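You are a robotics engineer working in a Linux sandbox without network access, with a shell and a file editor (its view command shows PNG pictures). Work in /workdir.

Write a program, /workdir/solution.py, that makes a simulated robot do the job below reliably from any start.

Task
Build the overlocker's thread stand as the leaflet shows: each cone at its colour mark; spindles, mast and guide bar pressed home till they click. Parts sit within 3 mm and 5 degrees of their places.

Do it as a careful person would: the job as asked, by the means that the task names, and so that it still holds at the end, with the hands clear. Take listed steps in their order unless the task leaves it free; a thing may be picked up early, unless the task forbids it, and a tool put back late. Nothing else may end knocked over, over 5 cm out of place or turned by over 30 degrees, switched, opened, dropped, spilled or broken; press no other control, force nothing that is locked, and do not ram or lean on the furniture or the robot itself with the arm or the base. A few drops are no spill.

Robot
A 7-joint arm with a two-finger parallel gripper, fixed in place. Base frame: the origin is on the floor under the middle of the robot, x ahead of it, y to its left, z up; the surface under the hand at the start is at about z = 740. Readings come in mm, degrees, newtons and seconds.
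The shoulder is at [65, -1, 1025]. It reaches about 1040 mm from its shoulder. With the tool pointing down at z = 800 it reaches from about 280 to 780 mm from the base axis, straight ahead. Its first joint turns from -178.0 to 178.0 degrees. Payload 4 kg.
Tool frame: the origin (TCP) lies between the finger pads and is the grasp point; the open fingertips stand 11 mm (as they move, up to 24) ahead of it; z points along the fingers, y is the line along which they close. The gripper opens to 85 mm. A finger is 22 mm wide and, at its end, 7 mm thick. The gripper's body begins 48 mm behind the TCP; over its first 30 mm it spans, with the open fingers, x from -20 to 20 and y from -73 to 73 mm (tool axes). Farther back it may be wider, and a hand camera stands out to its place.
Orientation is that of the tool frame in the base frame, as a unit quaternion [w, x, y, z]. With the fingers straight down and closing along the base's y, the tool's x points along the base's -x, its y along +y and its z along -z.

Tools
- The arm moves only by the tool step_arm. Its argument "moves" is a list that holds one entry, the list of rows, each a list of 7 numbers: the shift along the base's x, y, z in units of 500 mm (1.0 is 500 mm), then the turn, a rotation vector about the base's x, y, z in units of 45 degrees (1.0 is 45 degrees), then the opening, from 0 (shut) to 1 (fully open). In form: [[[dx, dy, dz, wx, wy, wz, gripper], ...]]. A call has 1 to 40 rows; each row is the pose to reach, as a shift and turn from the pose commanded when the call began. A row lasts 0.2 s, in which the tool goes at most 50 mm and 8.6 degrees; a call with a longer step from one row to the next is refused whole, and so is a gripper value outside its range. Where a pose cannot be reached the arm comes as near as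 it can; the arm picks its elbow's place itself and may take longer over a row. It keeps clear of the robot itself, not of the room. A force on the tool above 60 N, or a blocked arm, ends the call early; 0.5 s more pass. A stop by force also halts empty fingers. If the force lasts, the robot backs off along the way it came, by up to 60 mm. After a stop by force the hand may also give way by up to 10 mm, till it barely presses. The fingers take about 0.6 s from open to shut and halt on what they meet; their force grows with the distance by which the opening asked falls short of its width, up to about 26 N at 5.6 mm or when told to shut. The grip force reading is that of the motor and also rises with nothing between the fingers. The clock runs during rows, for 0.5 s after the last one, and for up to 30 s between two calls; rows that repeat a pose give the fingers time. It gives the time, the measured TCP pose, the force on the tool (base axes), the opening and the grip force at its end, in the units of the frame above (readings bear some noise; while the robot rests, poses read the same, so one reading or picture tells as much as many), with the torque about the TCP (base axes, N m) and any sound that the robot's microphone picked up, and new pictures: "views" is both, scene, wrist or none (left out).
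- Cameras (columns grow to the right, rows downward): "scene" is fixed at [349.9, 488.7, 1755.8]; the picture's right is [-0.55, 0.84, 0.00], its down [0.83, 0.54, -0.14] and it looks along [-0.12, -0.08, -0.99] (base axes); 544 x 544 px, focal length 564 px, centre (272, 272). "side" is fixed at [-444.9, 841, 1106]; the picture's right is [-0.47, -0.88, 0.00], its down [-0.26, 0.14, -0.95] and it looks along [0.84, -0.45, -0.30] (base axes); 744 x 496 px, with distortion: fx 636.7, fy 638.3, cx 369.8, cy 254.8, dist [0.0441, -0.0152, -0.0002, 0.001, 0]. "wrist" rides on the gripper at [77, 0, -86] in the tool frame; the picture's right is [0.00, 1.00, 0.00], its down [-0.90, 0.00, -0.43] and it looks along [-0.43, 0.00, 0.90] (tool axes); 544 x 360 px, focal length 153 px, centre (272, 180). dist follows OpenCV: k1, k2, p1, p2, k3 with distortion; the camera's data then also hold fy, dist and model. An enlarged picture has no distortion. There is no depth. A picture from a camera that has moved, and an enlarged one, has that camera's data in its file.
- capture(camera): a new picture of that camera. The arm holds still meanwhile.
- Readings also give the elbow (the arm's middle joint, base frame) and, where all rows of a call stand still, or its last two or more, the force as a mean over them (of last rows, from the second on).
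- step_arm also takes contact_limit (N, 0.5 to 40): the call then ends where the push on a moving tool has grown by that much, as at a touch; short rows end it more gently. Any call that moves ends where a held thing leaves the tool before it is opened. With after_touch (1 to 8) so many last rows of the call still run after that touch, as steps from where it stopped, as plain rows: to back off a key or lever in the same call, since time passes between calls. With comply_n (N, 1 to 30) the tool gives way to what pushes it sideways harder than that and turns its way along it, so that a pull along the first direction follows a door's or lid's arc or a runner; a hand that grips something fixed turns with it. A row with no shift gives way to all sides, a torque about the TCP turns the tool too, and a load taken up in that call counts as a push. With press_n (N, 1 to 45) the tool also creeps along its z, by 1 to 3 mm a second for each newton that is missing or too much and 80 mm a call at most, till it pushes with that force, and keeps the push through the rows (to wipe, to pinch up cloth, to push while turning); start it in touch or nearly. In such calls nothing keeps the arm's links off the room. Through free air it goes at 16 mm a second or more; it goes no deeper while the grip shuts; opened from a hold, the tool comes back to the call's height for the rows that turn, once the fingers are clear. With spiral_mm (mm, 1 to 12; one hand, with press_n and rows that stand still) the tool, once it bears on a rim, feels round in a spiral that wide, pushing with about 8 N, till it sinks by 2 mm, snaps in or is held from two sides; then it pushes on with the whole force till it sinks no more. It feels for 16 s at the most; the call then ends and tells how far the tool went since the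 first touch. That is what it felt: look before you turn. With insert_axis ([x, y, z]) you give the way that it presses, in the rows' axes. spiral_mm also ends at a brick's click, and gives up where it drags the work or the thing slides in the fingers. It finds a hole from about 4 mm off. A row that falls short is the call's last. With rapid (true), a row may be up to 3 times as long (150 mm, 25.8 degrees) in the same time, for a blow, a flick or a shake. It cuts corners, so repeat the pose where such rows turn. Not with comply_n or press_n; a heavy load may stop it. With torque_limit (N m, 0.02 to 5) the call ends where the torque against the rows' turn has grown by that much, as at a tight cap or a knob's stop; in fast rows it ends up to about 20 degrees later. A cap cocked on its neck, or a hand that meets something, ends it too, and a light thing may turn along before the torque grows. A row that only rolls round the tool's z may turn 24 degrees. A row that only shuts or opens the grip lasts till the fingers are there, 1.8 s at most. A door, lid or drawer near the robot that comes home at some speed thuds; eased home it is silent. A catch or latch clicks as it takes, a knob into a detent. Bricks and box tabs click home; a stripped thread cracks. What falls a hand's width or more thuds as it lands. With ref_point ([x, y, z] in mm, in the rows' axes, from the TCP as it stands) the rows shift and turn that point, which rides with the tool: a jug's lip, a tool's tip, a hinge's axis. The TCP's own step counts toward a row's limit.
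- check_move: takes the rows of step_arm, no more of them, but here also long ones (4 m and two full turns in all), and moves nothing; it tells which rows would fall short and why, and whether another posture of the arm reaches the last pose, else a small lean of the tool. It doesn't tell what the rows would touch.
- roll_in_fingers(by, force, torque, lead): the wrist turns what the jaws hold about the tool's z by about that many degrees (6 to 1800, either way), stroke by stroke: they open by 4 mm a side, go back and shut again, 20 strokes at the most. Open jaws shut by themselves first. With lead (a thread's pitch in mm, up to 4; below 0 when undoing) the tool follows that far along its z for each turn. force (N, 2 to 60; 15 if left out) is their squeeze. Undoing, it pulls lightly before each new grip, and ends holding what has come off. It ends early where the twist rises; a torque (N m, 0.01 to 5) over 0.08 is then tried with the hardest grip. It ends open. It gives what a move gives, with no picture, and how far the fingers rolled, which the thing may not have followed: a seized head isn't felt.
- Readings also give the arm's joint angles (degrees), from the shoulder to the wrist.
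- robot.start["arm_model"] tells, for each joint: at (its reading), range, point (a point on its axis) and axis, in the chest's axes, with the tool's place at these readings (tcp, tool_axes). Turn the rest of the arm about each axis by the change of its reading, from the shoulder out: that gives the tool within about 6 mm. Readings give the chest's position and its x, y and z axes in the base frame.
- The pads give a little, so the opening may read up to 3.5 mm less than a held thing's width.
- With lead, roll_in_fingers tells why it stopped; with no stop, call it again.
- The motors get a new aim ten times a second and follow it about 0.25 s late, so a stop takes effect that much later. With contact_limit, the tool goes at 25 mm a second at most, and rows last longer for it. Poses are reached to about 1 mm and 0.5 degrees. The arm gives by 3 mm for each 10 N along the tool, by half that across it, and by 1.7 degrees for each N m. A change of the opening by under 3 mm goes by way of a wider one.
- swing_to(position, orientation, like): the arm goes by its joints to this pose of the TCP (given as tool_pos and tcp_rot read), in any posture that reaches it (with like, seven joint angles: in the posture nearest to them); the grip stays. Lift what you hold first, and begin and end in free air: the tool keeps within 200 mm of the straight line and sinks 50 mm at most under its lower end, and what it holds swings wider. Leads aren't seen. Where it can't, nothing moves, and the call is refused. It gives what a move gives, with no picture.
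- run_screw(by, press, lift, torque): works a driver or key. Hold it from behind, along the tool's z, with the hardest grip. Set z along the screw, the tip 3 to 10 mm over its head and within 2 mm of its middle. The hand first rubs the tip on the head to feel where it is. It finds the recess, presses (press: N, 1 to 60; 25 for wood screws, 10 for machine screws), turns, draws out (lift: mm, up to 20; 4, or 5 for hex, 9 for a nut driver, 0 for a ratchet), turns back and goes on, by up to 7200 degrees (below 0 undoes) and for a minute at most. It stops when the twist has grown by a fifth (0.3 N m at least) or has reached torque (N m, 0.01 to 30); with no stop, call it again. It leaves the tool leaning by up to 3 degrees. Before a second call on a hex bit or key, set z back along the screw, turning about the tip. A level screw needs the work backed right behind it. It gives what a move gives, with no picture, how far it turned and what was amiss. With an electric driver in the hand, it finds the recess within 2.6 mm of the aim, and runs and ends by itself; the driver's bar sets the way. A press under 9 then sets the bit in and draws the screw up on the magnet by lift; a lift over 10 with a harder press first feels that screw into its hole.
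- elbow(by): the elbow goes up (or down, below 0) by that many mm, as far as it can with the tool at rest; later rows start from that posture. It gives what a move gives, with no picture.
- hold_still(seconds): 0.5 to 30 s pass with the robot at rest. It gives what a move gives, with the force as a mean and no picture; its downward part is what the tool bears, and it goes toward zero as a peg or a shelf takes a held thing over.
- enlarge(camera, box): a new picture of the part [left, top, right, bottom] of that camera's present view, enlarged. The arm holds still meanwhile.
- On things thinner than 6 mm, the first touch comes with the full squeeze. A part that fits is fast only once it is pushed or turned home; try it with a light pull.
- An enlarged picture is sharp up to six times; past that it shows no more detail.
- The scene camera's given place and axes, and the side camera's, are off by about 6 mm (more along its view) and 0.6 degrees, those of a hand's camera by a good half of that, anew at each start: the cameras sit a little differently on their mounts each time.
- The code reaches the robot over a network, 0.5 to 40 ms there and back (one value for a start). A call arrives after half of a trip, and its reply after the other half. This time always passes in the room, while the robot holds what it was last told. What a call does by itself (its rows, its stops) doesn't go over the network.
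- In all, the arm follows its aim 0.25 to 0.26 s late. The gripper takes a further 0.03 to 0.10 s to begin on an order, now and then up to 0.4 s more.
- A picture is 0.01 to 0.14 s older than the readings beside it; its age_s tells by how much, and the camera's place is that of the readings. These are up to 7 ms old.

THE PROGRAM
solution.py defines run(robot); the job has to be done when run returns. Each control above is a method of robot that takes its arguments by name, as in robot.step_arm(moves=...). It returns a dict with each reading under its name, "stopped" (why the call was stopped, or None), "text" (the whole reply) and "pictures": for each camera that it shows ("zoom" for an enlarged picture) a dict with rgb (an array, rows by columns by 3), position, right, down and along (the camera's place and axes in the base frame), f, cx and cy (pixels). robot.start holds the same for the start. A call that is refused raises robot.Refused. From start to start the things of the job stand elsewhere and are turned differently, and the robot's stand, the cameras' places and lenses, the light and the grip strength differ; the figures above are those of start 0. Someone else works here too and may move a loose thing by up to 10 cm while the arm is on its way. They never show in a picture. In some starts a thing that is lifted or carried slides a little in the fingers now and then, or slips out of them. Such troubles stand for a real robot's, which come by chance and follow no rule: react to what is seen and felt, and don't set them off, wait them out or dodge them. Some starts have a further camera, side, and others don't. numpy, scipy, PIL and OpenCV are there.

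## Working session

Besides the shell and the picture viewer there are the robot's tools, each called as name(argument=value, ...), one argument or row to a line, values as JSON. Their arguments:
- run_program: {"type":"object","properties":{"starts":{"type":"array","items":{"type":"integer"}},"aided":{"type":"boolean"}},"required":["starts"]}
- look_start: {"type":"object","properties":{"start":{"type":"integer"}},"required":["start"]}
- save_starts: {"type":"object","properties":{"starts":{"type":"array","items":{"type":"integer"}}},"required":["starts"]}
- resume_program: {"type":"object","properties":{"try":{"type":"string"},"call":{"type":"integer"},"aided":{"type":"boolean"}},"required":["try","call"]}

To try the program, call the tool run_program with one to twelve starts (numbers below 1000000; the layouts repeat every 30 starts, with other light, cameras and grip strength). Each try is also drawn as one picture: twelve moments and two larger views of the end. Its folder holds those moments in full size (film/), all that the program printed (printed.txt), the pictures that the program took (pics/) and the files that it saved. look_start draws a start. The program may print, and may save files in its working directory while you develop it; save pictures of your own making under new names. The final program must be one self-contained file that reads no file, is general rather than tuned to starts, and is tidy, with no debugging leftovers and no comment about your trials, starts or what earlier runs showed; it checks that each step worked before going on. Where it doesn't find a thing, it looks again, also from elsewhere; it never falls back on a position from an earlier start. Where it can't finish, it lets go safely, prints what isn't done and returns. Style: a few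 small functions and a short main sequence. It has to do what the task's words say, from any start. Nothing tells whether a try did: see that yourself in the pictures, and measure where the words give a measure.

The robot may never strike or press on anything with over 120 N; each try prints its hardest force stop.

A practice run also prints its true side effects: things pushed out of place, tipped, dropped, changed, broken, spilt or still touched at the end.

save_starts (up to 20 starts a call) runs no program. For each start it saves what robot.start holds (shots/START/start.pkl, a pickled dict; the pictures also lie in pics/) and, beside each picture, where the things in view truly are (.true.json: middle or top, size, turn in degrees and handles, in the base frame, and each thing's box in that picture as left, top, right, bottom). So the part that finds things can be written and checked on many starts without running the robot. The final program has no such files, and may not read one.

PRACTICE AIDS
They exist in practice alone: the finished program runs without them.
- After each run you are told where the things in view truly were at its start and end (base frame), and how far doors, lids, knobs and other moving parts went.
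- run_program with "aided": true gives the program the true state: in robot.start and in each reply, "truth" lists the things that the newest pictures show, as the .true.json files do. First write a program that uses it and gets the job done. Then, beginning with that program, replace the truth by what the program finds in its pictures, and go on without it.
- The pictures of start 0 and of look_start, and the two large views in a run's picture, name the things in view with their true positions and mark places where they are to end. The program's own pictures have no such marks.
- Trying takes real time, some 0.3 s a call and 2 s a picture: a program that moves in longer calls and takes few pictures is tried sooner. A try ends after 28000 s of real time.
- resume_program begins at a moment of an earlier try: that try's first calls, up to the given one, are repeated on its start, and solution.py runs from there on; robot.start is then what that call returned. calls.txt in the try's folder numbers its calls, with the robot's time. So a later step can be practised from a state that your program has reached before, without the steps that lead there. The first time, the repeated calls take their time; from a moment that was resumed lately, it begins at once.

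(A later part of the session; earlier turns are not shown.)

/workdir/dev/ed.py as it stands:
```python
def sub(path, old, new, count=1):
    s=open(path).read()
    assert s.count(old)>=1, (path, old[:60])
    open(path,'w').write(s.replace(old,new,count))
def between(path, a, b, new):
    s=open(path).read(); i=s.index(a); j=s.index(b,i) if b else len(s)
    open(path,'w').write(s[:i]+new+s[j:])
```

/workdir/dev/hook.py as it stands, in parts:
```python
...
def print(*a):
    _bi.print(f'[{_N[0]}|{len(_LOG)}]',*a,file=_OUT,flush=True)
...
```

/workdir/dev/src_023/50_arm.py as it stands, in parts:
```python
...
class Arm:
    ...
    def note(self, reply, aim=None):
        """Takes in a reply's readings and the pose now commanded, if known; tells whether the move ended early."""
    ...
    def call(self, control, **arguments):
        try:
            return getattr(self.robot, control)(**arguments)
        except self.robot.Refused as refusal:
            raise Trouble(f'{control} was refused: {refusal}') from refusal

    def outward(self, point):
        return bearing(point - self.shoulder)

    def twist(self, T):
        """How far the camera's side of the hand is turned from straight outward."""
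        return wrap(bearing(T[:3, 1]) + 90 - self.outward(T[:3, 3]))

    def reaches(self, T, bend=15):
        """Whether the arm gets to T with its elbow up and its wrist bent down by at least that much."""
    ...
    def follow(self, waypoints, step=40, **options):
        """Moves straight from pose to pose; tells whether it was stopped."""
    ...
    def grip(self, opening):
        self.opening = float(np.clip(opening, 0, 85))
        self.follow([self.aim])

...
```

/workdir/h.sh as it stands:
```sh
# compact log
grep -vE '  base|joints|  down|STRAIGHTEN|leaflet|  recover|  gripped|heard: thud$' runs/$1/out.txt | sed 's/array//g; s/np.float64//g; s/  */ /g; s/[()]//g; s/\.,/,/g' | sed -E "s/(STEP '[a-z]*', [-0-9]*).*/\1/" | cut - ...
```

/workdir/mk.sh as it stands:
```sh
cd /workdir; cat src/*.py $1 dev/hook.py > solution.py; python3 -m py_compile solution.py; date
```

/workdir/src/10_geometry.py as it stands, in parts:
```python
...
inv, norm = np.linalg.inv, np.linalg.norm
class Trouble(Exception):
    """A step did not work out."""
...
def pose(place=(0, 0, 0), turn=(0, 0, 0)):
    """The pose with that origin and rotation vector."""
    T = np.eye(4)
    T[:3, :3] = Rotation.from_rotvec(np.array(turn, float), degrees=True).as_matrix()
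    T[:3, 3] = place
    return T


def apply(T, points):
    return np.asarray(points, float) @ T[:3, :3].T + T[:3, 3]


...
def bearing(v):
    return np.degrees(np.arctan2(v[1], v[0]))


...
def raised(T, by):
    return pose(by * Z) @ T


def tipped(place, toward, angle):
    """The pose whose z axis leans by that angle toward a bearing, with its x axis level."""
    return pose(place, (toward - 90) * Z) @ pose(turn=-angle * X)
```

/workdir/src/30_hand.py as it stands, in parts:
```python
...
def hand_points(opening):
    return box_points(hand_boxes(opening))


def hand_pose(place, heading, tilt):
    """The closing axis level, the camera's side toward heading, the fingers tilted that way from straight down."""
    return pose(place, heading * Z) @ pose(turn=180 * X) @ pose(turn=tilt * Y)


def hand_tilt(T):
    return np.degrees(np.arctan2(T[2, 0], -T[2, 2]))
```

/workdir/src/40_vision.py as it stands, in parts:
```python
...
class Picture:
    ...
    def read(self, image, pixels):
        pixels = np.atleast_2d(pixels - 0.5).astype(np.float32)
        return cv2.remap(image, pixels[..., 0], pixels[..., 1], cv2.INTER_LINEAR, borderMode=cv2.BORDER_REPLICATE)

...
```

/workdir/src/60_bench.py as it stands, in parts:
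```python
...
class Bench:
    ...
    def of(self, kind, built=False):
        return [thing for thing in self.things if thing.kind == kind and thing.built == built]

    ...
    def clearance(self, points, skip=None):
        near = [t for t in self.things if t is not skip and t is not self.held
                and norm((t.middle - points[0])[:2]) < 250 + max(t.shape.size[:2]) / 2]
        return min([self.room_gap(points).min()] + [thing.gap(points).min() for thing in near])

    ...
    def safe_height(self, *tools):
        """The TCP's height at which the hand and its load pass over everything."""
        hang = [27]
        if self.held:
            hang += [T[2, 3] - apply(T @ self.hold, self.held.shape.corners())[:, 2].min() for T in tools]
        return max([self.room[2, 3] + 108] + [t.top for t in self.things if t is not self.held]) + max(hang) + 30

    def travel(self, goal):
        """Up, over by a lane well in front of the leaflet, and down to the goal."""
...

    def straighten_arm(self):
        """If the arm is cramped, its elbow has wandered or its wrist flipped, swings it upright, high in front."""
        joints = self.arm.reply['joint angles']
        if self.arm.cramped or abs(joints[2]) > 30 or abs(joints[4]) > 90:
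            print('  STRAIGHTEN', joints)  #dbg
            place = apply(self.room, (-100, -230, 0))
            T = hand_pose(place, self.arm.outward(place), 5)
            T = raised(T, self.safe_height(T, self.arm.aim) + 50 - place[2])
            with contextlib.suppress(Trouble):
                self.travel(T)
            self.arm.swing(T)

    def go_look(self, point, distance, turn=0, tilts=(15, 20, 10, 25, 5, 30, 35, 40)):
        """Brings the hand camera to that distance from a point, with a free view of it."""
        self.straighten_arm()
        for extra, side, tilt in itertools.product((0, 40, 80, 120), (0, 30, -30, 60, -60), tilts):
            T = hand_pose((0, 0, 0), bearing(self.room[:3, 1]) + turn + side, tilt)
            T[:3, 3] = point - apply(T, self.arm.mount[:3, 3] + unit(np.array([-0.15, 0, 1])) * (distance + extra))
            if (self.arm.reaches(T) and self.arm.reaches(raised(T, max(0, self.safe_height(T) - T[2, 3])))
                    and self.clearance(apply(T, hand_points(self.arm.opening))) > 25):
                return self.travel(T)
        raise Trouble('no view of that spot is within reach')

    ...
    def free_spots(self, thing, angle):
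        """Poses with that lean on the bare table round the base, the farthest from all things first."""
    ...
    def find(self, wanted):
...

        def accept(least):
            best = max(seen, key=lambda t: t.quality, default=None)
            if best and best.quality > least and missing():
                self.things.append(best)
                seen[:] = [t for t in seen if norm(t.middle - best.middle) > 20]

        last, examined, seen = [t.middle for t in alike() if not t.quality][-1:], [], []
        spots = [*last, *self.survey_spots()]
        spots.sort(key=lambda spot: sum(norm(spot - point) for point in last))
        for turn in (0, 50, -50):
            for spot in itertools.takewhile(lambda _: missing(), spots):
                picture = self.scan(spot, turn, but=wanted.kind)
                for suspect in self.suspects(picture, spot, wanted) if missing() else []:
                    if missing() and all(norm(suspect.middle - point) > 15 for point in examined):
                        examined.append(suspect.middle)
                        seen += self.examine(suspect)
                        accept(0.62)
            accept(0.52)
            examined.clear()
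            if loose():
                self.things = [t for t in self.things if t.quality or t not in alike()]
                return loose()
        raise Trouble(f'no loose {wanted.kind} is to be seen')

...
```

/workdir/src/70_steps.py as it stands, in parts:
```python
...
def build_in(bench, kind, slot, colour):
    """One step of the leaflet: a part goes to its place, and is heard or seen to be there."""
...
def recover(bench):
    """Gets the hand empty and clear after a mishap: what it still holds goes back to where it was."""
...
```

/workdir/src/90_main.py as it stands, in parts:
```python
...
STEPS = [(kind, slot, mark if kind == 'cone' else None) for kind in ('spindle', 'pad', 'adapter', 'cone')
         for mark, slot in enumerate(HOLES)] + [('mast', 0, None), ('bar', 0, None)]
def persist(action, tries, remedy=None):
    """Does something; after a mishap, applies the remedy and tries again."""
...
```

```bash
cd /workdir; cat > dev/e5.py <<'E'
LIMIT=700
def prepare(b,left):
    global insert
    arm=b.arm;i0=insert;B=b.base.place
    bar=apply(inv(B),b.of('bar')[0].middle);bl=b.of('block')[0].place
    def dropper(places):
        def drop(bench,slot):
            global insert
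            insert=i0;opts=[]
            for k,pl in enumerate(places):
                for turn in range(0,360,15):
                    T=pl@pose(turn=turn*Z)@inv(b.hold)
                    if abs(T[2,1])<.15 and -35<hand_tilt(T)<50 and arm.reaches(T) and arm.reaches(raised(T,160)):
                        opts.append((min(6,b.clearance(apply(T,hand_points(20))))-k*.1-abs(arm.twist(T))/200,len(opts),T))
            c,_,T=max(opts);b.travel(raised(T,30));arm.follow([T],contact_limit=4)
            arm.grip(arm.width+10);print('DROP',round(c),apply(inv(B),(T@b.hold)[:3,3]));arm.follow([raised(arm.aim,70)]);arm.grip(0)
        return drop
    barp=b.of('bar')[0].place
    side=np.sign(barp[:3,1]@B[:3,1])
    S=[[B@pose((87,5,25))],
       [pose(apply(barp,(x,side*16,22)))@tipped((0,0,0),bearing(B[:3,0])+d-6*np.sign(90-d),25) for x,d in ((90,0),(-90,180),(60,0),(120,180),(-130,0))],
       [pose(apply(bl,(x,y,26)))@tipped((0,0,0),bearing(bl[:3,0])+d,15) for x,y,d in ((-32,0,0),(0,-32,90),(32,0,180),(0,32,-90))],
       None]
    if int(B[0,3])%2: S[1],S[2]=S[2],S[1]
    for i,pl in enumerate(S):
        insert=dropper(pl or [raised(s,1) for s in b.free_spots(b.of('spindle')[0],0)])
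        try: persist(lambda:build_in(b,*STEPS[i]),5,lambda:recover(b))
        except Trouble as e: print('GAVE UP',e);recover(b)
    return []
E
sh mk.sh dev/e5.py
```

```text
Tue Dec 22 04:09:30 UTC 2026
```

run_program(
  starts=[15,13],
  aided=true,
)

```text
start 15: the program ran to its end; ended at 595 s after 274 calls; force stops 0; side effects: ts pin2 is still touched; picture: runs/025_start15/film.png
truly, at the start (base frame, mm): thread stand base middle [349.0, 518.0, 752.0], turned -45.0 degrees; felt pad middle [-1.0, 571.0, 744.0], turned 133.0 degrees; cone adapter middle [133.0, 585.0, 757.0], turned 109.0 degrees; yellow thread cone middle [521.0, 263.0, 794.0], turned 148.0 degrees; felt pad middle [88.0, 505.0, 744.0], turned -120.0 degrees; cone adapter middle [253.0, 463.0, 757.0], turned 147.0 degrees; red thread cone middle [132.0, 701.0, 794.0], turned 42.0 degrees; felt pad middle [190.0, 536.0, 744.0], turned -66.0 degrees; cone adapter middle [350.0, 363.0, 757.0], turned 153.0 degrees; black thread cone middle [242.0, 766.0, 794.0], turned -42.0 degrees; felt pad middle [65.0, 632.0, 744.0], turned -80.0 degrees; cone adapter middle [320.0, 221.0, 757.0], turned 31.0 degrees; white thread cone middle [621.0, 349.0, 794.0], turned 131.0 degrees; spindle middle [380.0, 223.0, 781.0], turned 135.0 degrees; spindle middle [414.0, 257.0, 781.0], turned 135.0 degrees; spindle middle [414.0, 189.0, 781.0], turned 135.0 degrees
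truly, at the end (base frame, mm): thread stand base middle [349.0, 518.0, 752.0], turned -45.0 degrees; felt pad middle [-1.0, 571.0, 744.0], turned 133.0 degrees; cone adapter middle [133.0, 585.0, 757.0], turned 109.0 degrees; yellow thread cone middle [521.0, 263.0, 794.0], turned 148.0 degrees; felt pad middle [88.0, 505.0, 744.0], turned -120.0 degrees; cone adapter middle [253.0, 463.0, 757.0], turned 147.0 degrees; red thread cone middle [132.0, 701.0, 794.0], turned 42.0 degrees; felt pad middle [190.0, 536.0, 744.0], turned -66.0 degrees; cone adapter middle [350.0, 363.0, 757.0], turned 153.0 degrees; black thread cone middle [242.0, 766.0, 794.0], turned -42.0 degrees; felt pad middle [65.0, 632.0, 744.0], turned -80.0 degrees; cone adapter middle [320.0, 221.0, 757.0], turned 31.0 degrees; white thread cone middle [621.0, 349.0, 794.0], turned 131.0 degrees; spindle middle [261.0, 606.0, 789.0], turned -11.0 degrees; spindle middle [313.0, 554.0, 789.0], turned 81.0 degrees; spindle middle [171.0, 460.0, 966.0], turned -177.0 degrees

start 13: the program ran to its end; ended at 393 s after 187 calls; force stops 0; side effects: ts pin2 is still touched; picture: runs/025_start13/film.png
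truly, at the start (base frame, mm): thread stand base middle [437.0, 561.0, 752.0], turned -49.0 degrees; felt pad middle [94.0, 647.0, 744.0], turned 173.0 degrees; cone adapter middle [284.0, 585.0, 757.0], turned 135.0 degrees; yellow thread cone middle [685.0, 381.0, 794.0], turned 113.0 degrees; felt pad middle [164.0, 585.0, 744.0], turned -2.0 degrees; cone adapter middle [359.0, 512.0, 757.0], turned 43.0 degrees; red thread cone middle [287.0, 853.0, 794.0], turned -32.0 degrees; felt pad middle [156.0, 731.0, 744.0], turned -110.0 degrees; cone adapter middle [519.0, 232.0, 757.0], turned -82.0 degrees; black thread cone middle [246.0, 767.0, 794.0], turned 126.0 degrees; felt pad middle [222.0, 661.0, 744.0], turned 152.0 degrees; cone adapter middle [396.0, 304.0, 757.0], turned 113.0 degrees; white thread cone middle [573.0, 378.0, 794.0], turned 145.0 degrees; spindle middle [450.0, 293.0, 781.0], turned 135.0 degrees; spindle middle [484.0, 327.0, 781.0], turned 135.0 degrees; spindle middle [484.0, 260.0, 781.0], turned 135.0 degrees
truly, at the end (base frame, mm):
```

```bash
cd /workdir; sh h.sh 025_start15; echo; sh h.sh 025_start13
```

```text
[27|11] STEP 'spindle', -124
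[27|11] pick spindle [ 232.02 -185.11 41. ] tilt 10 twist 0 w 10 14 room 10
[31|13] aim spindle 0.77 [-0.45 -0.35 0. ]
[43|13] DROP 6 [87. 5. 25.]
[45|13] TROUBLE the fingers are empty
[47|13] truth after spindle ['spindle', [89, 4, 60.], 0, 'spindle', [ 231, -138, 40.], 0, 'spindle', [ 280, -186, 40.], 0]
[47|13] STEP 'spindle', -124
[49|14] suspects [[89, 5, 58.], 2, 0.73]
[57|17] examine [89.18 3.27 62.38] 0.1 150 0.79 True
[57|17] resting 0.72 1.0 [89.09 3.3 60.7 ] 1.7
[57|17] pick spindle [89.09 3.3 60.7 ] tilt 15 twist 0 w 10 14 room 20
[61|19] aim spindle 0.99 [-0.68 -0.26 0. ]
[74|21] hold [ 3.55 -0.89 0.49] [-0.28 2.65 -0.1 ] 0.41 0.65 9.7 SLID
[75|21] !! step_arm stopped in row 1: the held thing left the tool; the commanded pose is now the measured one
[75|21] TROUBLE the fingers are empty
[77|21] truth after spindle ['spindle', [-94, 27, 28.], 90, 'spindle', [ 231, -137, 40.], 0, 'spindle', [ 280, -185, 40.], 0]
[77|21] STEP 'spindle', -124
[79|22] suspects [[-94, 28, 29.], 87, 0.76, [-92, 4, 29.], 90, 0.42]
[87|25] examine [-93.46 27.52 27.71] 87.7 94 0.75 True
[87|25] resting 0.7 0.82 [-93.81 27.29 28.92] 2.7
[87|25] pick spindle [-93.81 27.29 28.92] tilt -20 twist 160 w 10 14 room 6
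[91|27] aim spindle 0.75 [ 0.56 -0.05 0. ]
[105|29] hold [ 1.17 0.25 -0.21] [-0. 3.63 0.06] 0.67 0.73 9.8 
[117|30] press 5 [-123.36 0.99 25.38] [-0.6 0.8 1.3]
[120|31] hold [ 3.67 -0.19 -2.01] [-0.01 -9.69 -0.08] 0.68 0.71 9.8 SLID
[120|31] TROUBLE the hand has no room to put the spindle in
[123|32] hold [-2.19 -1.2 0.41] [0.14 4.88 0.06] 0.74 0.81 9.8 
[127|32] set down spindle 24.101724075713037
[134|32] truth after spindle ['spindle', [-95, 28, 28.], 90, 'spindle', [ 232, -137, 40.], 0, 'spindle', [ 280, -184, 40.], 0]
[134|32] STEP 'spindle', -124
[137|32] pick spindle [-93.08 28.28 28.92] tilt -20 twist 160 w 10 14 room 6
[142|34] aim spindle 0.83 [-1.06 1.16 0. ]
[156|36] hold [2.17 0.87 0.31] [-0.1 0.85 -0.01] 0.82 0.82 10.2 
[162|37] !! step_arm heard: snap
[165|37] STEP 'spindle', -50
[167|37] pick spindle [ 232.02 -137.04 41. ] tilt 10 twist 0 w 10 14 room 10
[171|39] aim spindle 0.83 [-0.53 -0.45 0. ]
[183|39] DROP 6 [ 224. -161.12 26. ]
[185|39] TROUBLE the fingers are empty
[187|39] truth after spindle []
[187|39] STEP 'spindle', -50
[189|40] suspects [[ 261, -148, 31.], 90, 0.83]
[195|43] examine [ 261.58 -147.77 29.12] 90.3 -1 0.66 True
[195|43] resting 0.49 0.97 [ 260.86 -147.68 26.92] 2.4
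[197|44] suspects [[ 261, -152, 30.], 90, 0.59, [ 279, -294, 5.], 85, 0.48]
[207|48] suspects []
[209|49] suspects []
[211|50] suspects []
[213|51] suspects [[-112, -289, 4.], 90, 0.48]
[225|55] suspects []
[225|55] pick spindle [ 260.86 -147.68 26.92] tilt -30 twist 99 w 10 14 room 5
[229|57] aim spindle 0.77 [ 1.19 -1.43 0. ]
[242|59] hold [ 1.26 0.81 -1.75] [0.24 0.13 0.58] 0.76 0.76 10.0 
[248|60] !! step_arm heard: snap
[251|60] STEP 'spindle', 50
[251|60] pick spindle [ 280.38 -184.6 41. ] tilt 10 twist 0 w 10 14 room 27
[255|62] aim spindle 0.84 [-0.45 0.08 0. ]
[265|62] !! step_arm out of reach, approached as far as the arm can: row 22 row 22: joint 6, 7 at its end 1 is at the shoulder; short by 7.0 mm and 5.0 degrees
[265|62] TROUBLE the arm was stopped on its way
[266|62] truth after spindle ['spindle', [-124, -1, 48.], 180, 'spindle', [-50, -0, 48.], 180, 'spindle', [ -84, -167, 225.], 5]
[266|62] TROUBLE swing_to was refused: it found no way there; nothing moved
[266|62] truth after spindle ['spindle', [-124, -1, 48.], 180, 'spindle', [-50, -0, 48.], 180, 'spindle', [ -84, -167, 225.], 5]
[266|62] TROUBLE swing_to was refused: it found no way there; nothing moved
[266|62] truth after spindle ['spindle', [-124, -1, 48.], 180, 'spindle', [-50, -0, 48.], 180, 'spindle', [ -84, -167, 225.], 5]
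[266|62] TROUBLE swing_to was refused: it found no way there; nothing moved
[266|62] truth after spindle ['spindle', [-124, -1, 48.], 180, 'spindle', [-50, -0, 48.], 180, 'spindle', [ -84, -167, 225.], 5]
[266|62] TROUBLE swing_to was refused: it found no way there; nothing moved
[266|62] GAVE UP swing_to was refused: it found no way there; nothing moved
[266|62] truth after spindle ['spindle', [-124, -1, 48.], 180, 'spindle', [-50, -0, 48.], 180, 'spindle', [ -84, -167, 225.], 5]
[266|62] Stopped: swing_to was refused: it found no way there; nothing moved. Not done: spindle, spindle, spindle, spindle, pad, pad, pad, pad, adapter, adapter, adapter, adapter, cone, cone, cone, co
[266|62] truth after spindle ['spindle', [-124, -1, 48.], 180, 'spindle', [-50, -0, 48.], 180, 'spindle', [ -84, -167, 225.], 5]
[266|62] TROUBLE swing_to was refused: it found no way there; nothing moved
[266|62] truth after spindle ['spindle', [-124, -1, 48.], 180, 'spindle', [-50, -0, 48.], 180, 'spindle', [ -84, -167, 225.], 5]
[266|62] TROUBLE swing_to was refused: it found no way there; nothing moved
[266|62] truth after spindle ['spindle', [-124, -1, 48.], 180, 'spindle', [-50, -0, 48.], 180, 'spindle', [ -84, -167, 225.], 5]
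[266|62] TROUBLE swing_to was refused: it found no way there; nothing moved

[29|11] STEP 'spindle', -124
[29|11] pick spindle [ 210.9 -163.99 41. ] tilt 15 twist 0 w 10 14 room 12
[33|13] aim spindle 0.65 [ 0.39 -0.58 0. ]
[45|13] DROP 6 [87. 5. 25.]
[47|13] TROUBLE the fingers are empty
[49|13] truth after spindle ['spindle', [87, 4, 61.], 0, 'spindle', [ 207, -116, 41.], 0, 'spindle', [ 257, -160, 41.], 0]
[49|13] STEP 'spindle', -124
[51|14] suspects [[88, 4, 58.], 0, 0.91, [ 119, -117, 5.], 89, 0.55]
[59|17] examine [87.19 4.17 63.12] 0.5 -146 0.76 True
[59|17] resting 0.74 1.0 [87.22 4.25 60.7 ] 2.5
[59|17] pick spindle [87.22 4.25 60.7 ] tilt 15 twist 0 w 10 14 room 49
[63|19] aim spindle 0.96 [-0.15 -0.38 0. ]
[74|21] hold [-0.15 2.11 0.21] [0.56 0.19 0.16] 0.74 0.86 10.1 
[80|22] !! step_arm heard: snap
[83|22] STEP 'spindle', -50
[83|22] pick spindle [ 207.02 -117.21 41. ] tilt 15 twist 0 w 10 14 room 12
[87|24] aim spindle 0.76 [-0.63 -0.16 0. ]
[99|24] DROP 6 [ 201.12 -140.66 26. ]
[101|24] TROUBLE the fingers are empty
[103|24] truth after spindle ['spindle', [-126, 0, 49.], 0, 'spindle', [ 235, -144, 29.], 90, 'spindle', [ 256, -161, 41.], 0]
[103|24] STEP 'spindle', -50
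[107|25] suspects [[ 237, -142, 30.], 89, 0.48]
[115|28] examine [ 237.04 -144.45 29.58] 90.6 11 0.63 True
[115|28] resting 0.57 0.98 [ 237.72 -144.76 26.92] 3.1
[117|29] suspects []
[119|30] suspects []
[121|31] suspects []
[123|32] suspects []
[125|33] suspects []
[127|34] suspects [[-394, 80, 4.], 86, 0.46]
[135|37] pick spindle [ 237.72 -144.76 26.92] tilt -30 twist 105 w 10 14 room 5
[139|39] aim spindle 0.65 [0.14 1.31 0. ]
[152|41] hold [ 0.63 1.3 -0.84] [-0.04 -0.96 0.2 ] 0.75 0.75 10.0 
[161|42] !! step_arm heard: snap
[161|42] press 3 [-50.24 1.12 11.14] [ 1.6 -0.3 5.1]
[164|42] STEP 'spindle', 50
[164|42] pick spindle [ 258.59 -160.8 41. ] tilt 15 twist 0 w 10 14 room 25
[168|44] aim spindle 0.71 [ 0.08 -0.09 0. ]
[178|44] !! step_arm out of reach, approached as far as the arm can: row 14 row 14: joint 7 at its end 1 is at the shoulder; short by 12.0 mm and 8.0 degrees
[178|44] TROUBLE the arm was stopped on its way
[179|44] truth after spindle []
[179|44] TROUBLE swing_to was refused: it found no way there; nothing moved
[179|44] truth after spindle []
[179|44] TROUBLE swing_to was refused: it found no way there; nothing moved
[179|44] truth after spindle []
[179|44] TROUBLE swing_to was refused: it found no way there; nothing moved
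[179|44] truth after spindle []
[179|44] TROUBLE swing_to was refused: it found no way there; nothing moved
[179|44] GAVE UP swing_to was refused: it found no way there; nothing moved
[179|44] truth after spindle []
[179|44] Stopped: swing_to was refused: it found no way there; nothing moved. Not done: spindle, spindle, spindle, spindle, pad, pad, pad, pad, adapter, adapter, adapter, adapter, cone, cone, cone, co
[179|44] truth after spindle []
[179|44] TROUBLE swing_to was refused: it found no way there; nothing moved
[179|44] truth after spindle []
[179|44] TROUBLE swing_to was refused: it found no way there; nothing moved
[179|44] truth after spindle []
[179|44] TROUBLE swing_to was refused: it found no way there; nothing moved
```

```bash
cd /workdir; grep -E 'STRAIGHTEN|joints|gripped' runs/025_start15/out.txt | tail -16 | cut -c1-170 | uniq; echo;  grep -E 'STRAIGHTEN|joints|gripped' runs/025_start13/out.txt | tail -14| cut -c1-170 | uniq; grep -h -A1 STRAIGHTEN runs/0{18,19,20,21,22,23,24}*/out.txt | grep -E 'STRAIGHTEN' | cut -c1-90 | awk '{$1="";print}' | sort -u | head -60 | paste - - 
```

```text
[165|37]   STRAIGHTEN [68.2, 59.2, -36.4, 117.5, -47.7, -85.5, 27.6]
[179|39]   gripped 10.2 [ 0.1 -0.5 -0.4] 39.6 [44.3, 31.5, 12.1, 118.3, -18.9, 21.5, 18.8]
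[201|46]   STRAIGHTEN [-15.3, 25.9, -47.6, 131.5, 32.2, 40.2, -13.0]
[217|53]   STRAIGHTEN [57.1, 37.4, -48.9, 114.3, 32.4, 46.9, -80.3]
[221|54]   STRAIGHTEN [25.8, 42.1, -35.5, 125.3, -19.2, 22.1, 112.7]
[237|57]   gripped 10.0 [-0.4  0.9  3.7] 39.4 [60.9, 42.3, 8.4, 110.0, 38.6, 40.3, 47.6]
[241|58]   joints [69.9, 49.6, -23.0, 119.9, -50.4, -63.1, 24.2] turn 0
[263|62]   gripped 10.1 [ 0.2 -0.1  0.9] 40.0 [2.9, 34.0, -34.2, 123.3, -130.6, -25.2, 132.6]
[265|62]   STRAIGHTEN [5.4, 103.8, -150.0, 113.3, -98.1, -117.6, 175.2]
[266|62]   STRAIGHTEN [36.1, 62.2, -103.7, 88.5, -113.7, -100.0, 126.2]

[103|24]   STRAIGHTEN [58.6, 33.7, 37.7, 94.3, -29.6, 54.9, -25.8]
[109|26]   STRAIGHTEN [75.2, 31.8, 35.4, 119.1, -10.6, 20.1, -36.7]
[131|36]   STRAIGHTEN [105.8, 70.8, 30.1, 50.6, 14.8, 34.9, -67.3]
[147|39]   gripped 10.0 [0.1 0.3 5.3] 39.9 [63.5, 47.0, 14.9, 98.2, 30.0, 40.6, 64.7]
[151|40]   joints [61.6, 53.0, -23.2, 106.5, -49.9, -55.4, 33.9] turn 0
[176|44]   gripped 10.2 [-0.1  0.7 -0.5] 39.5 [6.2, 41.4, -37.1, 110.5, -125.4, -29.5, 131.3]
[178|44]   STRAIGHTEN [-1.6, 97.7, -135.5, 101.8, -87.4, -103.4, 175.2]
[179|44]   STRAIGHTEN [40.5, 64.9, -97.4, 66.9, -107.5, -102.0, 139.4]
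 STRAIGHTEN [-12.2, 38.7, -47.9, 119.9, 1.5, 18.2, 63.5]	 STRAIGHTEN [-14.9, 44.5, -36.3, 119.3, -8.1, 31.2, 112.7]
 STRAIGHTEN [-15.0, 45.9, -43.3, 123.3, -0.2, 25.4, 100.0]	 STRAIGHTEN [-15.0, 46.1, -43.9, 123.0, 0.8, 25.5, 99.4]
 STRAIGHTEN [-18.5, 30.8, -32.3, 101.2, 12.7, 39.9, 21.9]	 STRAIGHTEN [-19.8, 56.7, -32.5, 81.3, -4.3, 46.8, 93.1]
 STRAIGHTEN [-21.1, 40.5, -48.6, 120.1, 2.3, 20.2, 70.2]	 STRAIGHTEN [-22.2, 41.2, -30.2, 137.0, -36.1, 28.8, 149.4]
 STRAIGHTEN [-23.5, 61.3, -78.6, 130.4, 57.4, 36.0, 29.4]	 STRAIGHTEN [-24.8, 40.8, -59.2, 125.8, 31.3, 22.2, 38.3]
 STRAIGHTEN [-3.3, 41.5, -47.8, 115.7, 24.8, 20.7, 35.4]	 STRAIGHTEN [-3.5, 41.7, -47.9, 115.8, 24.6, 20.6, 36.1]
 STRAIGHTEN [-34.7, 39.4, -48.5, 125.6, -3.4, 23.1, 87.5]	 STRAIGHTEN [-36.5, 46.1, -63.5, 130.0, 34.6, 19.5, 43.3]
 STRAIGHTEN [-37.0, 41.2, -58.3, 130.8, 13.8, 18.5, 65.5]	 STRAIGHTEN [-55.9, 62.4, -80.6, 118.5, -107.6, -54.8, 167.2]
 STRAIGHTEN [-9.2, 8.1, -38.8, 112.4, 1.8, 46.9, 14.5]	 STRAIGHTEN [0.2, 28.4, -45.1, 118.6, -15.1, 41.6, -78.2]
 STRAIGHTEN [10.9, 36.4, -34.6, 124.8, -16.3, 34.6, 121.5]	 STRAIGHTEN [100.6, 59.7, 52.4, 60.1, -19.1, 72.2, -80.2]
 STRAIGHTEN [101.6, 60.5, 56.0, 61.0, -22.2, 73.7, -79.7]	 STRAIGHTEN [101.9, 45.5, 46.2, 59.1, -16.6, 81.1, -70.0]
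 STRAIGHTEN [102.6, 53.8, 47.2, 90.4, -13.1, 37.3, -63.4]	 STRAIGHTEN [102.6, 74.2, 33.2, 37.9, -14.6, 42.5, -32.5]
 STRAIGHTEN [102.7, 73.7, 31.8, 38.8, -12.2, 41.7, -34.2]	 STRAIGHTEN [104.2, 56.8, 55.3, 70.5, -19.8, 68.8, -81.0]
 STRAIGHTEN [104.8, 56.2, 50.3, 67.4, -15.5, 70.2, -85.7]	 STRAIGHTEN [104.8, 57.3, 51.9, 66.4, -17.1, 71.1, -84.5]
 STRAIGHTEN [104.9, 57.5, 57.2, 70.6, -21.4, 69.1, -79.7]	 STRAIGHTEN [105.0, 68.2, 42.2, 45.4, -6.3, 41.0, -49.0]
 STRAIGHTEN [105.3, 61.5, 34.7, 64.6, -5.7, 42.8, -57.8]	 STRAIGHTEN [106.6, 59.9, 54.8, 61.6, -20.5, 75.8, -87.8]
 STRAIGHTEN [106.6, 60.2, 61.1, 67.0, -25.7, 72.3, -78.2]	 STRAIGHTEN [107.2, 59.2, 35.3, 55.6, -17.9, 45.3, -25.3]
 STRAIGHTEN [108.3, 68.9, 30.9, 56.0, 15.4, 32.3, -69.2]	 STRAIGHTEN [109.7, 84.3, 47.8, 26.5, -8.7, 50.4, -63.5]
 STRAIGHTEN [109.8, 76.6, 44.8, 50.1, -9.2, 32.6, -55.5]	 STRAIGHTEN [109.9, 51.3, 39.4, 91.4, -9.5, 27.6, -50.8]
 STRAIGHTEN [109.9, 55.0, 47.2, 91.8, -11.8, 38.9, -72.1]	 STRAIGHTEN [11.0, 46.5, -81.8, 133.2, 63.4, 42.1, -15.4]
 STRAIGHTEN [11.7, 47.7, -83.1, 133.7, 65.5, 43.6, -18.6]	 STRAIGHTEN [110.3, 61.1, 68.1, 104.6, -49.0, 36.2, -28.8]
 STRAIGHTEN [110.6, 65.0, 46.8, 58.2, -7.2, 65.0, -85.1]	 STRAIGHTEN [112.0, 41.5, 32.2, 61.0, -11.1, 71.2, -41.5]
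 STRAIGHTEN [112.4, 76.6, 31.9, 31.1, 3.6, 65.7, -78.2]	 STRAIGHTEN [112.9, 77.7, 45.4, 47.5, -7.6, 36.5, -59.6]
 STRAIGHTEN [113.3, 72.7, 46.0, 55.2, -8.9, 32.8, -55.1]	 STRAIGHTEN [113.8, 72.4, 46.8, 55.9, -10.0, 32.6, -54.5]
 STRAIGHTEN [113.9, 75.9, 41.2, 34.5, -1.0, 63.2, -76.5]	 STRAIGHTEN [118.1, 56.6, 89.1, 104.2, -104.4, 33.0, 55.9]
 STRAIGHTEN [120.4, 57.1, 34.8, 78.5, 1.0, 55.2, -100.1]	 STRAIGHTEN [122.1, 53.9, 43.3, 105.8, -66.1, -14.4, 9.9]
 STRAIGHTEN [127.0, 39.2, 39.0, 68.1, -12.7, 70.2, -48.6]	 STRAIGHTEN [128.4, 69.6, 77.1, 112.0, -134.8, 25.2, 70.5]
 STRAIGHTEN [13.2, 30.5, -49.3, 128.8, 41.0, 22.0, -4.0]	 STRAIGHTEN [131.3, 57.6, 32.5, 76.3, 1.4, 61.9, -110.5]
 STRAIGHTEN [131.7, 77.6, 80.3, 119.0, -138.3, 30.5, 65.8]	 STRAIGHTEN [133.1, -36.8, 87.1, 123.0, 9.5, 25.5, 42.4]
 STRAIGHTEN [133.3, -38.1, 85.7, 122.6, 14.4, 26.8, 37.5]	 STRAIGHTEN [135.1, -34.0, 87.4, 124.1, 6.9, 23.2, 41.8]
```

```bash
cd /workdir; python3 - <<'E'
import sys; sys.path.insert(0,'dev')
from ed import *
B='src/60_bench.py'
between(B,'    def straighten_arm','    def go_look','''    def straighten_arm(self):
        """If the arm is cramped, its elbow has wandered or its wrist flipped, swings it upright, high in front."""
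        arm, place = self.arm, apply(self.room, (-100, -230, 0))
        joints = arm.reply['joint angles']
        if not (arm.cramped or abs(joints[2]) > 30 or abs(joints[4]) > 90 or joints[5] < 0):
            return
        print('  STRAIGHTEN', joints)  #dbg
        for tilt in (5, 25, 45, 5):
            T = hand_pose(place, arm.outward(place), tilt)
            T = raised(T, self.safe_height(T, arm.aim) + 50 - place[2])
            with contextlib.suppress(Trouble):
                self.travel(T)
            with contextlib.suppress(Trouble):
                return arm.swing(T)
            print('  REFUSED', arm.reply['joint angles'])  #dbg
            arm.note(arm.call('elbow', by=300))
        raise Trouble('the arm cannot be straightened')

''')
sub(B,"        for turn in (0, 50, -50):\n            for spot in itertools.takewhile","        for turn, least in ((0, 0.52), (50, 0.49), (-50, 0.46)):\n            for spot in itertools.takewhile")
sub(B,"accept(0.52)","accept(least)")
E
python3 - <<'E'
s=open('/workdir/dev/e5.py').read()
s=s.replace("    if int(B[0,3])%2: S[1],S[2]=S[2],S[1]\n","""    S=[S[1],S[3],[pose(apply(B,(x,-56,36)))@tipped((0,0,0),bearing(B[:3,0])+d+10*np.sign(90-d),25) for x,d in ((60,0),(140,180),(-20,0))],S[1][::-1]]
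""")
s=s.replace("    def dropper(","""    sw=arm.swing;n=[0]
    def swing(T):
        if b.arm.reply['joint angles'][5]<0 or abs(b.arm.reply['joint angles'][4])>90:
            n[0]+=1;print('  SWING',b.arm.reply['joint angles'])
            if n[0]==2: raise Trouble('emulated refusal')
        sw(T)
    arm.swing=swing
    def dropper(""")
open('/workdir/dev/e5.py','w').write(s)
E
sh mk.sh dev/e5.py
```

```text
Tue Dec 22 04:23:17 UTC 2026
```

run_program(
  starts=[15,13],
  aided=true,
)

```text
start 15: the program ran to its end; ended at 1025 s after 441 calls; force stops 0; side effects: none; picture: runs/026_start15/film.png
truly, at the start (base frame, mm): thread stand base middle [349.0, 518.0, 752.0], turned -45.0 degrees; felt pad middle [-1.0, 571.0, 744.0], turned 133.0 degrees; cone adapter middle [133.0, 585.0, 757.0], turned 109.0 degrees; yellow thread cone middle [521.0, 263.0, 794.0], turned 148.0 degrees; felt pad middle [88.0, 505.0, 744.0], turned -120.0 degrees; cone adapter middle [253.0, 463.0, 757.0], turned 147.0 degrees; red thread cone middle [132.0, 701.0, 794.0], turned 42.0 degrees; felt pad middle [190.0, 536.0, 744.0], turned -66.0 degrees; cone adapter middle [350.0, 363.0, 757.0], turned 153.0 degrees; black thread cone middle [242.0, 766.0, 794.0], turned -42.0 degrees; felt pad middle [65.0, 632.0, 744.0], turned -80.0 degrees; cone adapter middle [320.0, 221.0, 757.0], turned 31.0 degrees; white thread cone middle [621.0, 349.0, 794.0], turned 131.0 degrees; spindle middle [380.0, 223.0, 781.0], turned 135.0 degrees; spindle middle [414.0, 257.0, 781.0], turned 135.0 degrees; spindle middle [414.0, 189.0, 781.0], turned 135.0 degrees
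truly, at the end (base frame, mm): thread stand base middle [349.0, 518.0, 752.0], turned -45.0 degrees; felt pad middle [-1.0, 571.0, 744.0], turned 133.0 degrees; cone adapter middle [133.0, 585.0, 757.0], turned 109.0 degrees; yellow thread cone middle [521.0, 263.0, 794.0], turned 148.0 degrees; felt pad middle [110.0, 534.0, 744.0], turned -119.0 degrees; cone adapter middle [253.0, 463.0, 757.0], turned 147.0 degrees; red thread cone middle [132.0, 701.0, 794.0], turned 42.0 degrees; felt pad middle [190.0, 536.0, 744.0], turned -66.0 degrees; cone adapter middle [498.0, 363.0, 757.0], turned 123.0 degrees; black thread cone middle [242.0, 766.0, 794.0], turned -42.0 degrees; felt pad middle [65.0, 632.0, 744.0], turned -80.0 degrees; cone adapter middle [320.0, 221.0, 757.0], turned 31.0 degrees; white thread cone middle [621.0, 349.0, 794.0], turned 131.0 degrees; spindle middle [384.0, 483.0, 789.0], turned -29.0 degrees; spindle middle [261.0, 606.0, 789.0], turned 145.0 degrees; spindle middle [313.0, 554.0, 789.0], turned 155.0 degrees

start 13: the program ran to its end; ended at 695 s after 328 calls; force stops 0; side effects: none; picture: runs/026_start13/film.png
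truly, at the start (base frame, mm): thread stand base middle [437.0, 561.0, 752.0], turned -49.0 degrees; felt pad middle [94.0, 647.0, 744.0], turned 173.0 degrees; cone adapter middle [284.0, 585.0, 757.0], turned 135.0 degrees; yellow thread cone middle [685.0, 381.0, 794.0], turned 113.0 degrees; felt pad middle [164.0, 585.0, 744.0], turned -2.0 degrees; cone adapter middle [359.0, 512.0, 757.0], turned 43.0 degrees; red thread cone middle [287.0, 853.0, 794.0], turned -32.0 degrees; felt pad middle [156.0, 731.0, 744.0], turned -110.0 degrees; cone adapter middle [519.0, 232.0, 757.0], turned -82.0 degrees; black thread cone middle [246.0, 767.0, 794.0], turned 126.0 degrees; felt pad middle [222.0, 661.0, 744.0], turned 152.0 degrees; cone adapter middle [396.0, 304.0, 757.0], turned 113.0 degrees; white thread cone middle [573.0, 378.0, 794.0], turned 145.0 degrees; spindle middle [450.0, 293.0, 781.0], turned 135.0 degrees; spindle middle [484.0, 327.0, 781.0], turned 135.0 degrees; spindle middle [484.0, 260.0, 781.0], turned 135.0 degrees
truly, at the end (base frame, mm): thread stand base middle [437.0, 561.0, 752.0], turned -49.0 degrees; felt pad middle [94.0, 647.0, 744.0], turned 173.0 degrees; cone adapter middle [287.0, 588.0, 757.0], turned 133.0 degrees; yellow thread cone middle [685.0, 381.0, 794.0], turned 113.0 degrees; felt pad middle [164.0, 585.0, 744.0], turned -2.0 degrees; cone adapter middle [359.0, 512.0, 757.0], turned 43.0 degrees; red thread cone middle [287.0, 853.0, 794.0], turned -32.0 degrees; felt pad middle [156.0, 731.0, 744.0], turned -110.0 degrees; cone adapter middle [519.0, 232.0, 757.0], turned -82.0 degrees; black thread cone middle [246.0, 767.0, 794.0], turned 126.0 degrees; felt pad middle [222.0, 661.0, 744.0], turned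 152.0 degrees; cone adapter middle [396.0, 304.0, 757.0], turned 113.0 degrees; white thread cone middle [573.0, 378.0, 794.0], turned 145.0 degrees; spindle middle [356.0, 655.0, 789.0], turned -117.0 degrees; spindle middle [404.0, 599.0, 789.0], turned 140.0 degrees; spindle middle [469.0, 523.0, 789.0], turned -126.0 degrees
```

```bash
cd /workdir; sh h.sh 026_start15 | grep -v 'suspects \[\]'; echo; sh h.sh 026_start13| grep -v 'suspects \[\]'
```

```text
[27|11] STEP 'spindle', -124
[27|11] pick spindle [ 232.72 -184.14 41. ] tilt 10 twist 0 w 10 14 room 10
[31|13] aim spindle 0.75 [-0.88 0.03 0. ]
[43|13] DROP 6 [ 106.86 -146.58 22. ]
[45|13] TROUBLE the fingers are empty
[47|13] truth after spindle ['spindle', [249, -29, 5.], 90, 'spindle', [ 232, -137, 41.], 0, 'spindle', [ 280, -184, 41.], 0]
[47|13] STEP 'spindle', -124
[49|14] suspects [[249, -30, 4.], 89, 0.77, [ 189, -296, 5.], 87, 0.6, [262, -47, 5.], 89, 0.52]
[55|17] examine [249.94 -28.21 6.12] 89.4 130 0.57 True
[55|17] resting 0.5 0.65 [250.33 -28.01 4.92] 1.6
[73|23] examine [249.63 -27.94 6.18] 90.7 130 0.56 True
[73|23] resting 0.46 0.53 [249.23 -27.99 4.92] 1.7
[75|24] suspects [[249, -27, 6.], 90, 0.56]
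[83|27] suspects [[251, -23, 17.], 89, 0.67, [253, -41, 5.], 90, 0.44]
[87|29] pick spindle [ 232.71 -136.17 41. ] tilt 10 twist 0 w 10 14 room 10
[91|31] aim spindle 0.84 [-1.44 -0.12 0. ]
[104|33] hold [-0.14 -0.34 0.33] [-0.21 0.2 -0.04] 0.88 0.88 9.9 
[116|34] press 6 [-124.12 -0.15 14.56] [ 2.7 -2.2 1. ]
[119|34] !! step_arm heard: snap
[119|34] press 2 [-123.72 -0.31 12.86] [-0.1 -4.3 5. ]
[122|34] STEP 'spindle', -50
[122|34] pick spindle [ 280.59 -184.77 41. ] tilt 10 twist 0 w 10 14 room 27
[126|36] aim spindle 0.89 [0.33 0.75 0. ]
[138|36] DROP 6 [221.41 -1.14 0.7 ]
[140|36] TROUBLE the fingers are empty
[142|36] truth after spindle ['spindle', [250, -29, 5.], 90, 'spindle', [-123, -0, 49.], 0, 'spindle', [220, 2, 37.], 0]
[142|36] STEP 'spindle', -50
[144|37] suspects [[221, 2, 35.], 0, 0.62]
[150|40] examine [220.45 1.94 38.26] 0.4 -113 0.82 True
[150|40] resting 0.79 1.0 [220.55 2.1 36.7 ] 1.6
[150|40] pick spindle [220.55 2.1 36.7 ] tilt 15 twist 0 w 10 14 room 11
[154|42] aim spindle 0.99 [-0.47 0.24 0. ]
[167|44] hold [-0.55 -0.88 -0.14] [-0.1 0.31 -0.04] 0.82 0.82 9.8 
[176|45] press 3 [-50.25 -0.62 16.59] [ 1.6 -1.9 0.1]
[177|45] !! step_arm heard: snap
[180|45] STEP 'spindle', 50
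[180|45] pick spindle [ 280.05 -137.41 41. ] tilt 10 twist 0 w 10 14 room 47
[184|47] aim spindle 0.92 [-0.18 -0.11 0. ]
[196|47] DROP 6 [ 60. -56. 36.]
[198|47] TROUBLE the fingers are empty
[200|47] truth after spindle ['spindle', [250, -30, 5.], 90, 'spindle', [-123, -1, 49.], 0, 'spindle', [-50, -1, 49.], 0]
[200|47] STEP 'spindle', 50
[202|48] suspects [[111, -86, 6.], 89, 0.56]
[210|51] examine [110.01 -88.03 5.58] 89.5 164 0.76 True
[210|51] resting 0.71 0.99 [110.01 -88.15 4.92] 0.9
[210|51] ASIDE spindle None [-224.8 -158.13 4.92] 90 -91
[210|51] pick spindle [251.31 -28.92 4.92] tilt 15 twist -133 w 10 14 room 6
[215|53] aim spindle 0.83 [-0.1 0.07 0. ]
[226|54] hold [0.5 0.34 0.41] [-0.11 0.09 0.29] 0.83 0.83 10.0 
[230|54] set down spindle -0.4714528352353682
[237|55] suspects [[-228, -195, 5.], 90, 0.55, [ -80, -312, 34.], 1, 0.47, [-133, -276, 36.], 4, 0.47]
[245|58] examine [-224.54 -194.39 5.3 ] 89.0 89 0.77 True
[245|58] resting 0.72 1.0 [-224.52 -194.1 4.92] 1.0
[245|58] pick spindle [-224.52 -194.1 4.92] tilt -20 twist -46 w 10 14 room 5
[249|60] aim spindle 0.76 [-0.63 0.14 0. ]
[260|62] hold [-0.6 -0.67 0.52] [0.14 1.92 0.17] 0.81 0.81 10.3 
[266|63] !! step_arm heard: snap
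[269|63] STEP 'spindle', 124
[269|63] ASIDE spindle None [-223.91 -160.85 4.92] 90 -91
[271|63] pick spindle [109.8 -88.94 4.92] tilt -2 twist 158 w 74.0 11.0 room 15
[275|65] aim spindle 0.93 [ 0.52 -0.19 0. ]
[287|66] hold [ 0.75 -0.18 0.02] [ 0.11 0.08 -0.11] 0.95 0.95 74.3 
[291|66] set down spindle -0.09044333753161027
[300|67] suspects [[-226, -199, 8.], 89, 0.72, [-205, -270, 6.], 90, 0.61, [-381, -101, 4.], 89, 0.49]
[308|70] examine [-222.65 -198.84 5.09] 88.6 89 0.73 True
[308|70] resting 0.68 1.0 [-222.64 -198.86 4.92] 1.0
[308|70] pick spindle [-222.64 -198.86 4.92] tilt -20 twist 131 w 10 14 room 6
[312|72] aim spindle 0.76 [-0.65 -1. 0. ]
[324|72] DROP 6 [ 136.86 -146.54 22. ]
[326|72] TROUBLE the fingers are empty
[328|72] truth after spindle ['spindle', [50, -1, 49.], 0, 'spindle', [-124, -3, 49.], 0, 'spindle', [-50, -2, 49.], 0]
[328|72] STEP 'spindle', 124
[332|73] suspects [[ 204, -297, 5.], 86, 0.59, [ 164, -265, 3.], 91, 0.58, [ 68, -141, 7.], 91, 0.44]
[352|82] examine [ 66.58 -139.65 6.17] 88.6 176 0.78 True
[352|82] resting 0.64 0.99 [ 66.77 -139.38 4.92] 2.1
[352|82] ASIDE adapter None [214.99 -2.04 0. ] 0 -43
[352|82] pick adapter [ 106.85 -118.26 17. ] tilt 10 twist -30 w 38 14 room 12
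[356|84] aim adapter 1.0 [0.01 0.05 0. ]
[367|85] hold [ 0.08 -1.31 0.25] [ 0.05 0.13 -0. ] 0.98 0.98 38.1 
[371|85] set down adapter -0.32055754395457825
[374|85] ASIDE spindle None [ 63.11 -100.59 4.92] 90 -1
[374|85] pick spindle [ 66.77 -139.38 4.92] tilt -2 twist 163 w 74.0 11.0 room 6
[379|87] aim spindle 0.91 [-0.3 0.03 0. ]
[391|88] hold [ 1.72 0.44 -0.44] [ 0.02 0.22 -0.07] 0.88 0.88 74.0 
[395|88] set down spindle 0.3590353032221856
[402|89] suspects [[ 100, -106, 7.], 90, 0.67]
[408|92] examine [ 99.8 -102.22 5.53] 89.6 180 0.76 True
[408|92] resting 0.73 1.0 [ 99.69 -102.26 4.92] 0.8
[410|92] pick spindle [ 99.69 -102.26 4.92] tilt -30 twist 79 w 10 14 room 5
[414|94] aim spindle 0.82 [ 0.17 -0.89 0. ]
[427|96] hold [ 1.29 -0.04 -0.03] [-0.07 0.14 -0.13] 0.79 0.79 9.9 
[437|97] press 4 [123.9 -0.7 15.65] [-1.3 1.2 1. ]
[438|97] !! step_arm heard: snap
[441|97] The thread stand is built.

[27|11] STEP 'spindle', -124
[27|11] pick spindle [ 210.59 -165.97 41. ] tilt 15 twist 0 w 10 14 room 12
[31|13] aim spindle 0.69 [1.02 0.29 0. ]
[43|13] DROP 6 [ 101.55 -111.99 22. ]
[45|13] TROUBLE the fingers are empty
[47|13] truth after spindle ['spindle', [158, -79, 5.], 90, 'spindle', [ 206, -118, 41.], 0, 'spindle', [ 257, -162, 41.], 0]
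[47|13] STEP 'spindle', -124
[49|14] suspects [[157, -80, 5.], 91, 0.47, [68, -9, 29.], 89, 0.41]
[57|17] examine [159.32 -78.78 4.35] 91.0 121 0.61 True
[57|17] resting 0.6 1.0 [159.19 -78.8 4.92] 1.2
[67|21] suspects [[155, -80, 6.], 90, 0.71]
[71|22] suspects [[170, -87, 28.], 91, 0.59, [160, -79, 4.], 89, 0.59, [157, -66, 38.], 9, 0.41]
[79|25] examine [159.12 -79. 5.86] 89.5 122 0.54 True
[79|25] resting 0.51 1.0 [159.17 -78.97 4.92] 1.2
[87|28] examine [122.58 -36.07 24.49] 90.0 180 0.61 False
[87|28] resting 0.32 0.94 [123.16 -37.71 28.92] 4.4
[87|28] examine [159.25 -78.78 5.43] 91.3 120 0.62 True
[87|28] resting 0.61 1.0 [159.26 -78.83 4.92] 1.3
[89|29] suspects [[163, -77, 6.], 90, 0.45]
[91|30] suspects [[155, -70, 4.], 89, 0.45]
[95|32] pick spindle [159.26 -78.83 4.92] tilt -20 twist -151 w 10 14 room 6
[100|34] aim spindle 0.7 [-0.94 -1.16 0. ]
[113|36] hold [0.62 2.03 0.87] [-0.22 0.41 -0.02] 0.81 0.81 9.8 
[122|37] press 3 [-124.19 0.24 17.83] [-2.9 -0.5 0.5]
[123|37] !! step_arm heard: snap
[126|37] STEP 'spindle', -50
[128|37] pick spindle [ 204.56 -119.86 41. ] tilt 15 twist 0 w 10 14 room 12
[132|39] aim spindle 0.78 [ 0.92 -0.71 0. ]
[144|39] DROP 6 [-250.24 -155.3 0.7 ]
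[146|39] TROUBLE the fingers are empty
[148|39] truth after spindle ['spindle', [-127, -0, 49.], 0, 'spindle', [-251, -157, 37.], 0, 'spindle', [ 255, -164, 41.], 0]
[148|39] STEP 'spindle', -50
[150|40] suspects [[-250, -157, 36.], 0, 0.71]
[156|43] examine [-249.55 -157.51 38.88] 0.2 -92 0.67 True
[156|43] resting 0.66 1.0 [-249.5 -157.4 36.7] 2.2
[156|43] pick spindle [-249.5 -157.4 36.7] tilt 15 twist 0 w 10 14 room 90
[160|45] aim spindle 0.95 [ 0.73 -0.23 0. ]
[173|47] hold [-2.04 1.14 2.95] [ 0.19 -3.59 0.08] 0.65 0.76 9.9 SLID
[187|48] press 7 [-49.06 -0.91 20.06] [0. 0.2 0.1]
[190|49] hold [1.55 0.29 0.26] [0.32 3.44 0.1 ] 0.8 0.8 9.9 
[196|50] !! step_arm heard: snap
[199|50] STEP 'spindle', 50
[199|50] pick spindle [ 258.31 -163.59 41. ] tilt 15 twist 0 w 10 14 room 25
[203|52] aim spindle 0.73 [-0.38 0.45 0. ]
[212|52] DROP 6 [ 60. -56. 36.]
[214|52] TROUBLE the fingers are empty
[216|52] truth after spindle ['spindle', [-126, 0, 49.], 0, 'spindle', [-52, -0, 49.], 0, 'spindle', [104, -97, 5.], 90]
[216|52] STEP 'spindle', 50
[218|53] suspects [[105, -97, 6.], 89, 0.74]
[224|56] examine [104.39 -96.93 5.02] 88.8 173 0.69 True
[224|56] resting 0.65 1.0 [104.37 -96.93 4.92] 0.9
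[224|56] pick spindle [104.37 -96.93 4.92] tilt -30 twist 74 w 10 14 room 3
[228|58] aim spindle 0.91 [-0.48 0.57 0. ]
[241|60] hold [1.63 1.6 0.18] [-0.25 0.05 -0.11] 0.83 0.83 9.5 
[247|61] !! step_arm heard: snap
[250|61] STEP 'spindle', 124
[252|61] pick spindle [ 254.8 -112.56 41. ] tilt 15 twist 0 w 10 14 room 25
[256|63] aim spindle 0.82 [-2. -0.75 0. ]
[268|63] DROP 6 [-116.55 -140.84 22. ]
[270|63] TROUBLE the fingers are empty
[272|63] truth after spindle []
[272|63] STEP 'spindle', 124
[274|64] suspects [[ -96, -117, 6.], 90, 0.65]
[284|67] examine [ -95.4 -116.65 5.85] 89.2 -178 0.65 True
[284|67] resting 0.64 0.95 [ -95.5 -116.58 4.92] 1.5
[284|67] pick spindle [ -95.5 -116.58 4.92] tilt -30 twist -113 w 10 7 room 4
[288|69] aim spindle 0.79 [-0.28 -1.41 0. ]
[301|71] hold [ 1.17 1.82 -2.46] [-0.13 -0.64 0.15] 0.78 0.78 9.5 SLID
[314|72] press 6 [124.53 -0.24 27.59] [-0.6 0.1 1.3]
[317|73] hold [ 1.02 0.1 -0.44] [-0.11 2.49 -0.15] 0.74 0.85 9.5 
[325|74] !! step_arm heard: snap
[325|74] press 2 [123.72 0.17 14.49] [-2. -0.5 4.6]
[328|74] The thread stand is built.
```

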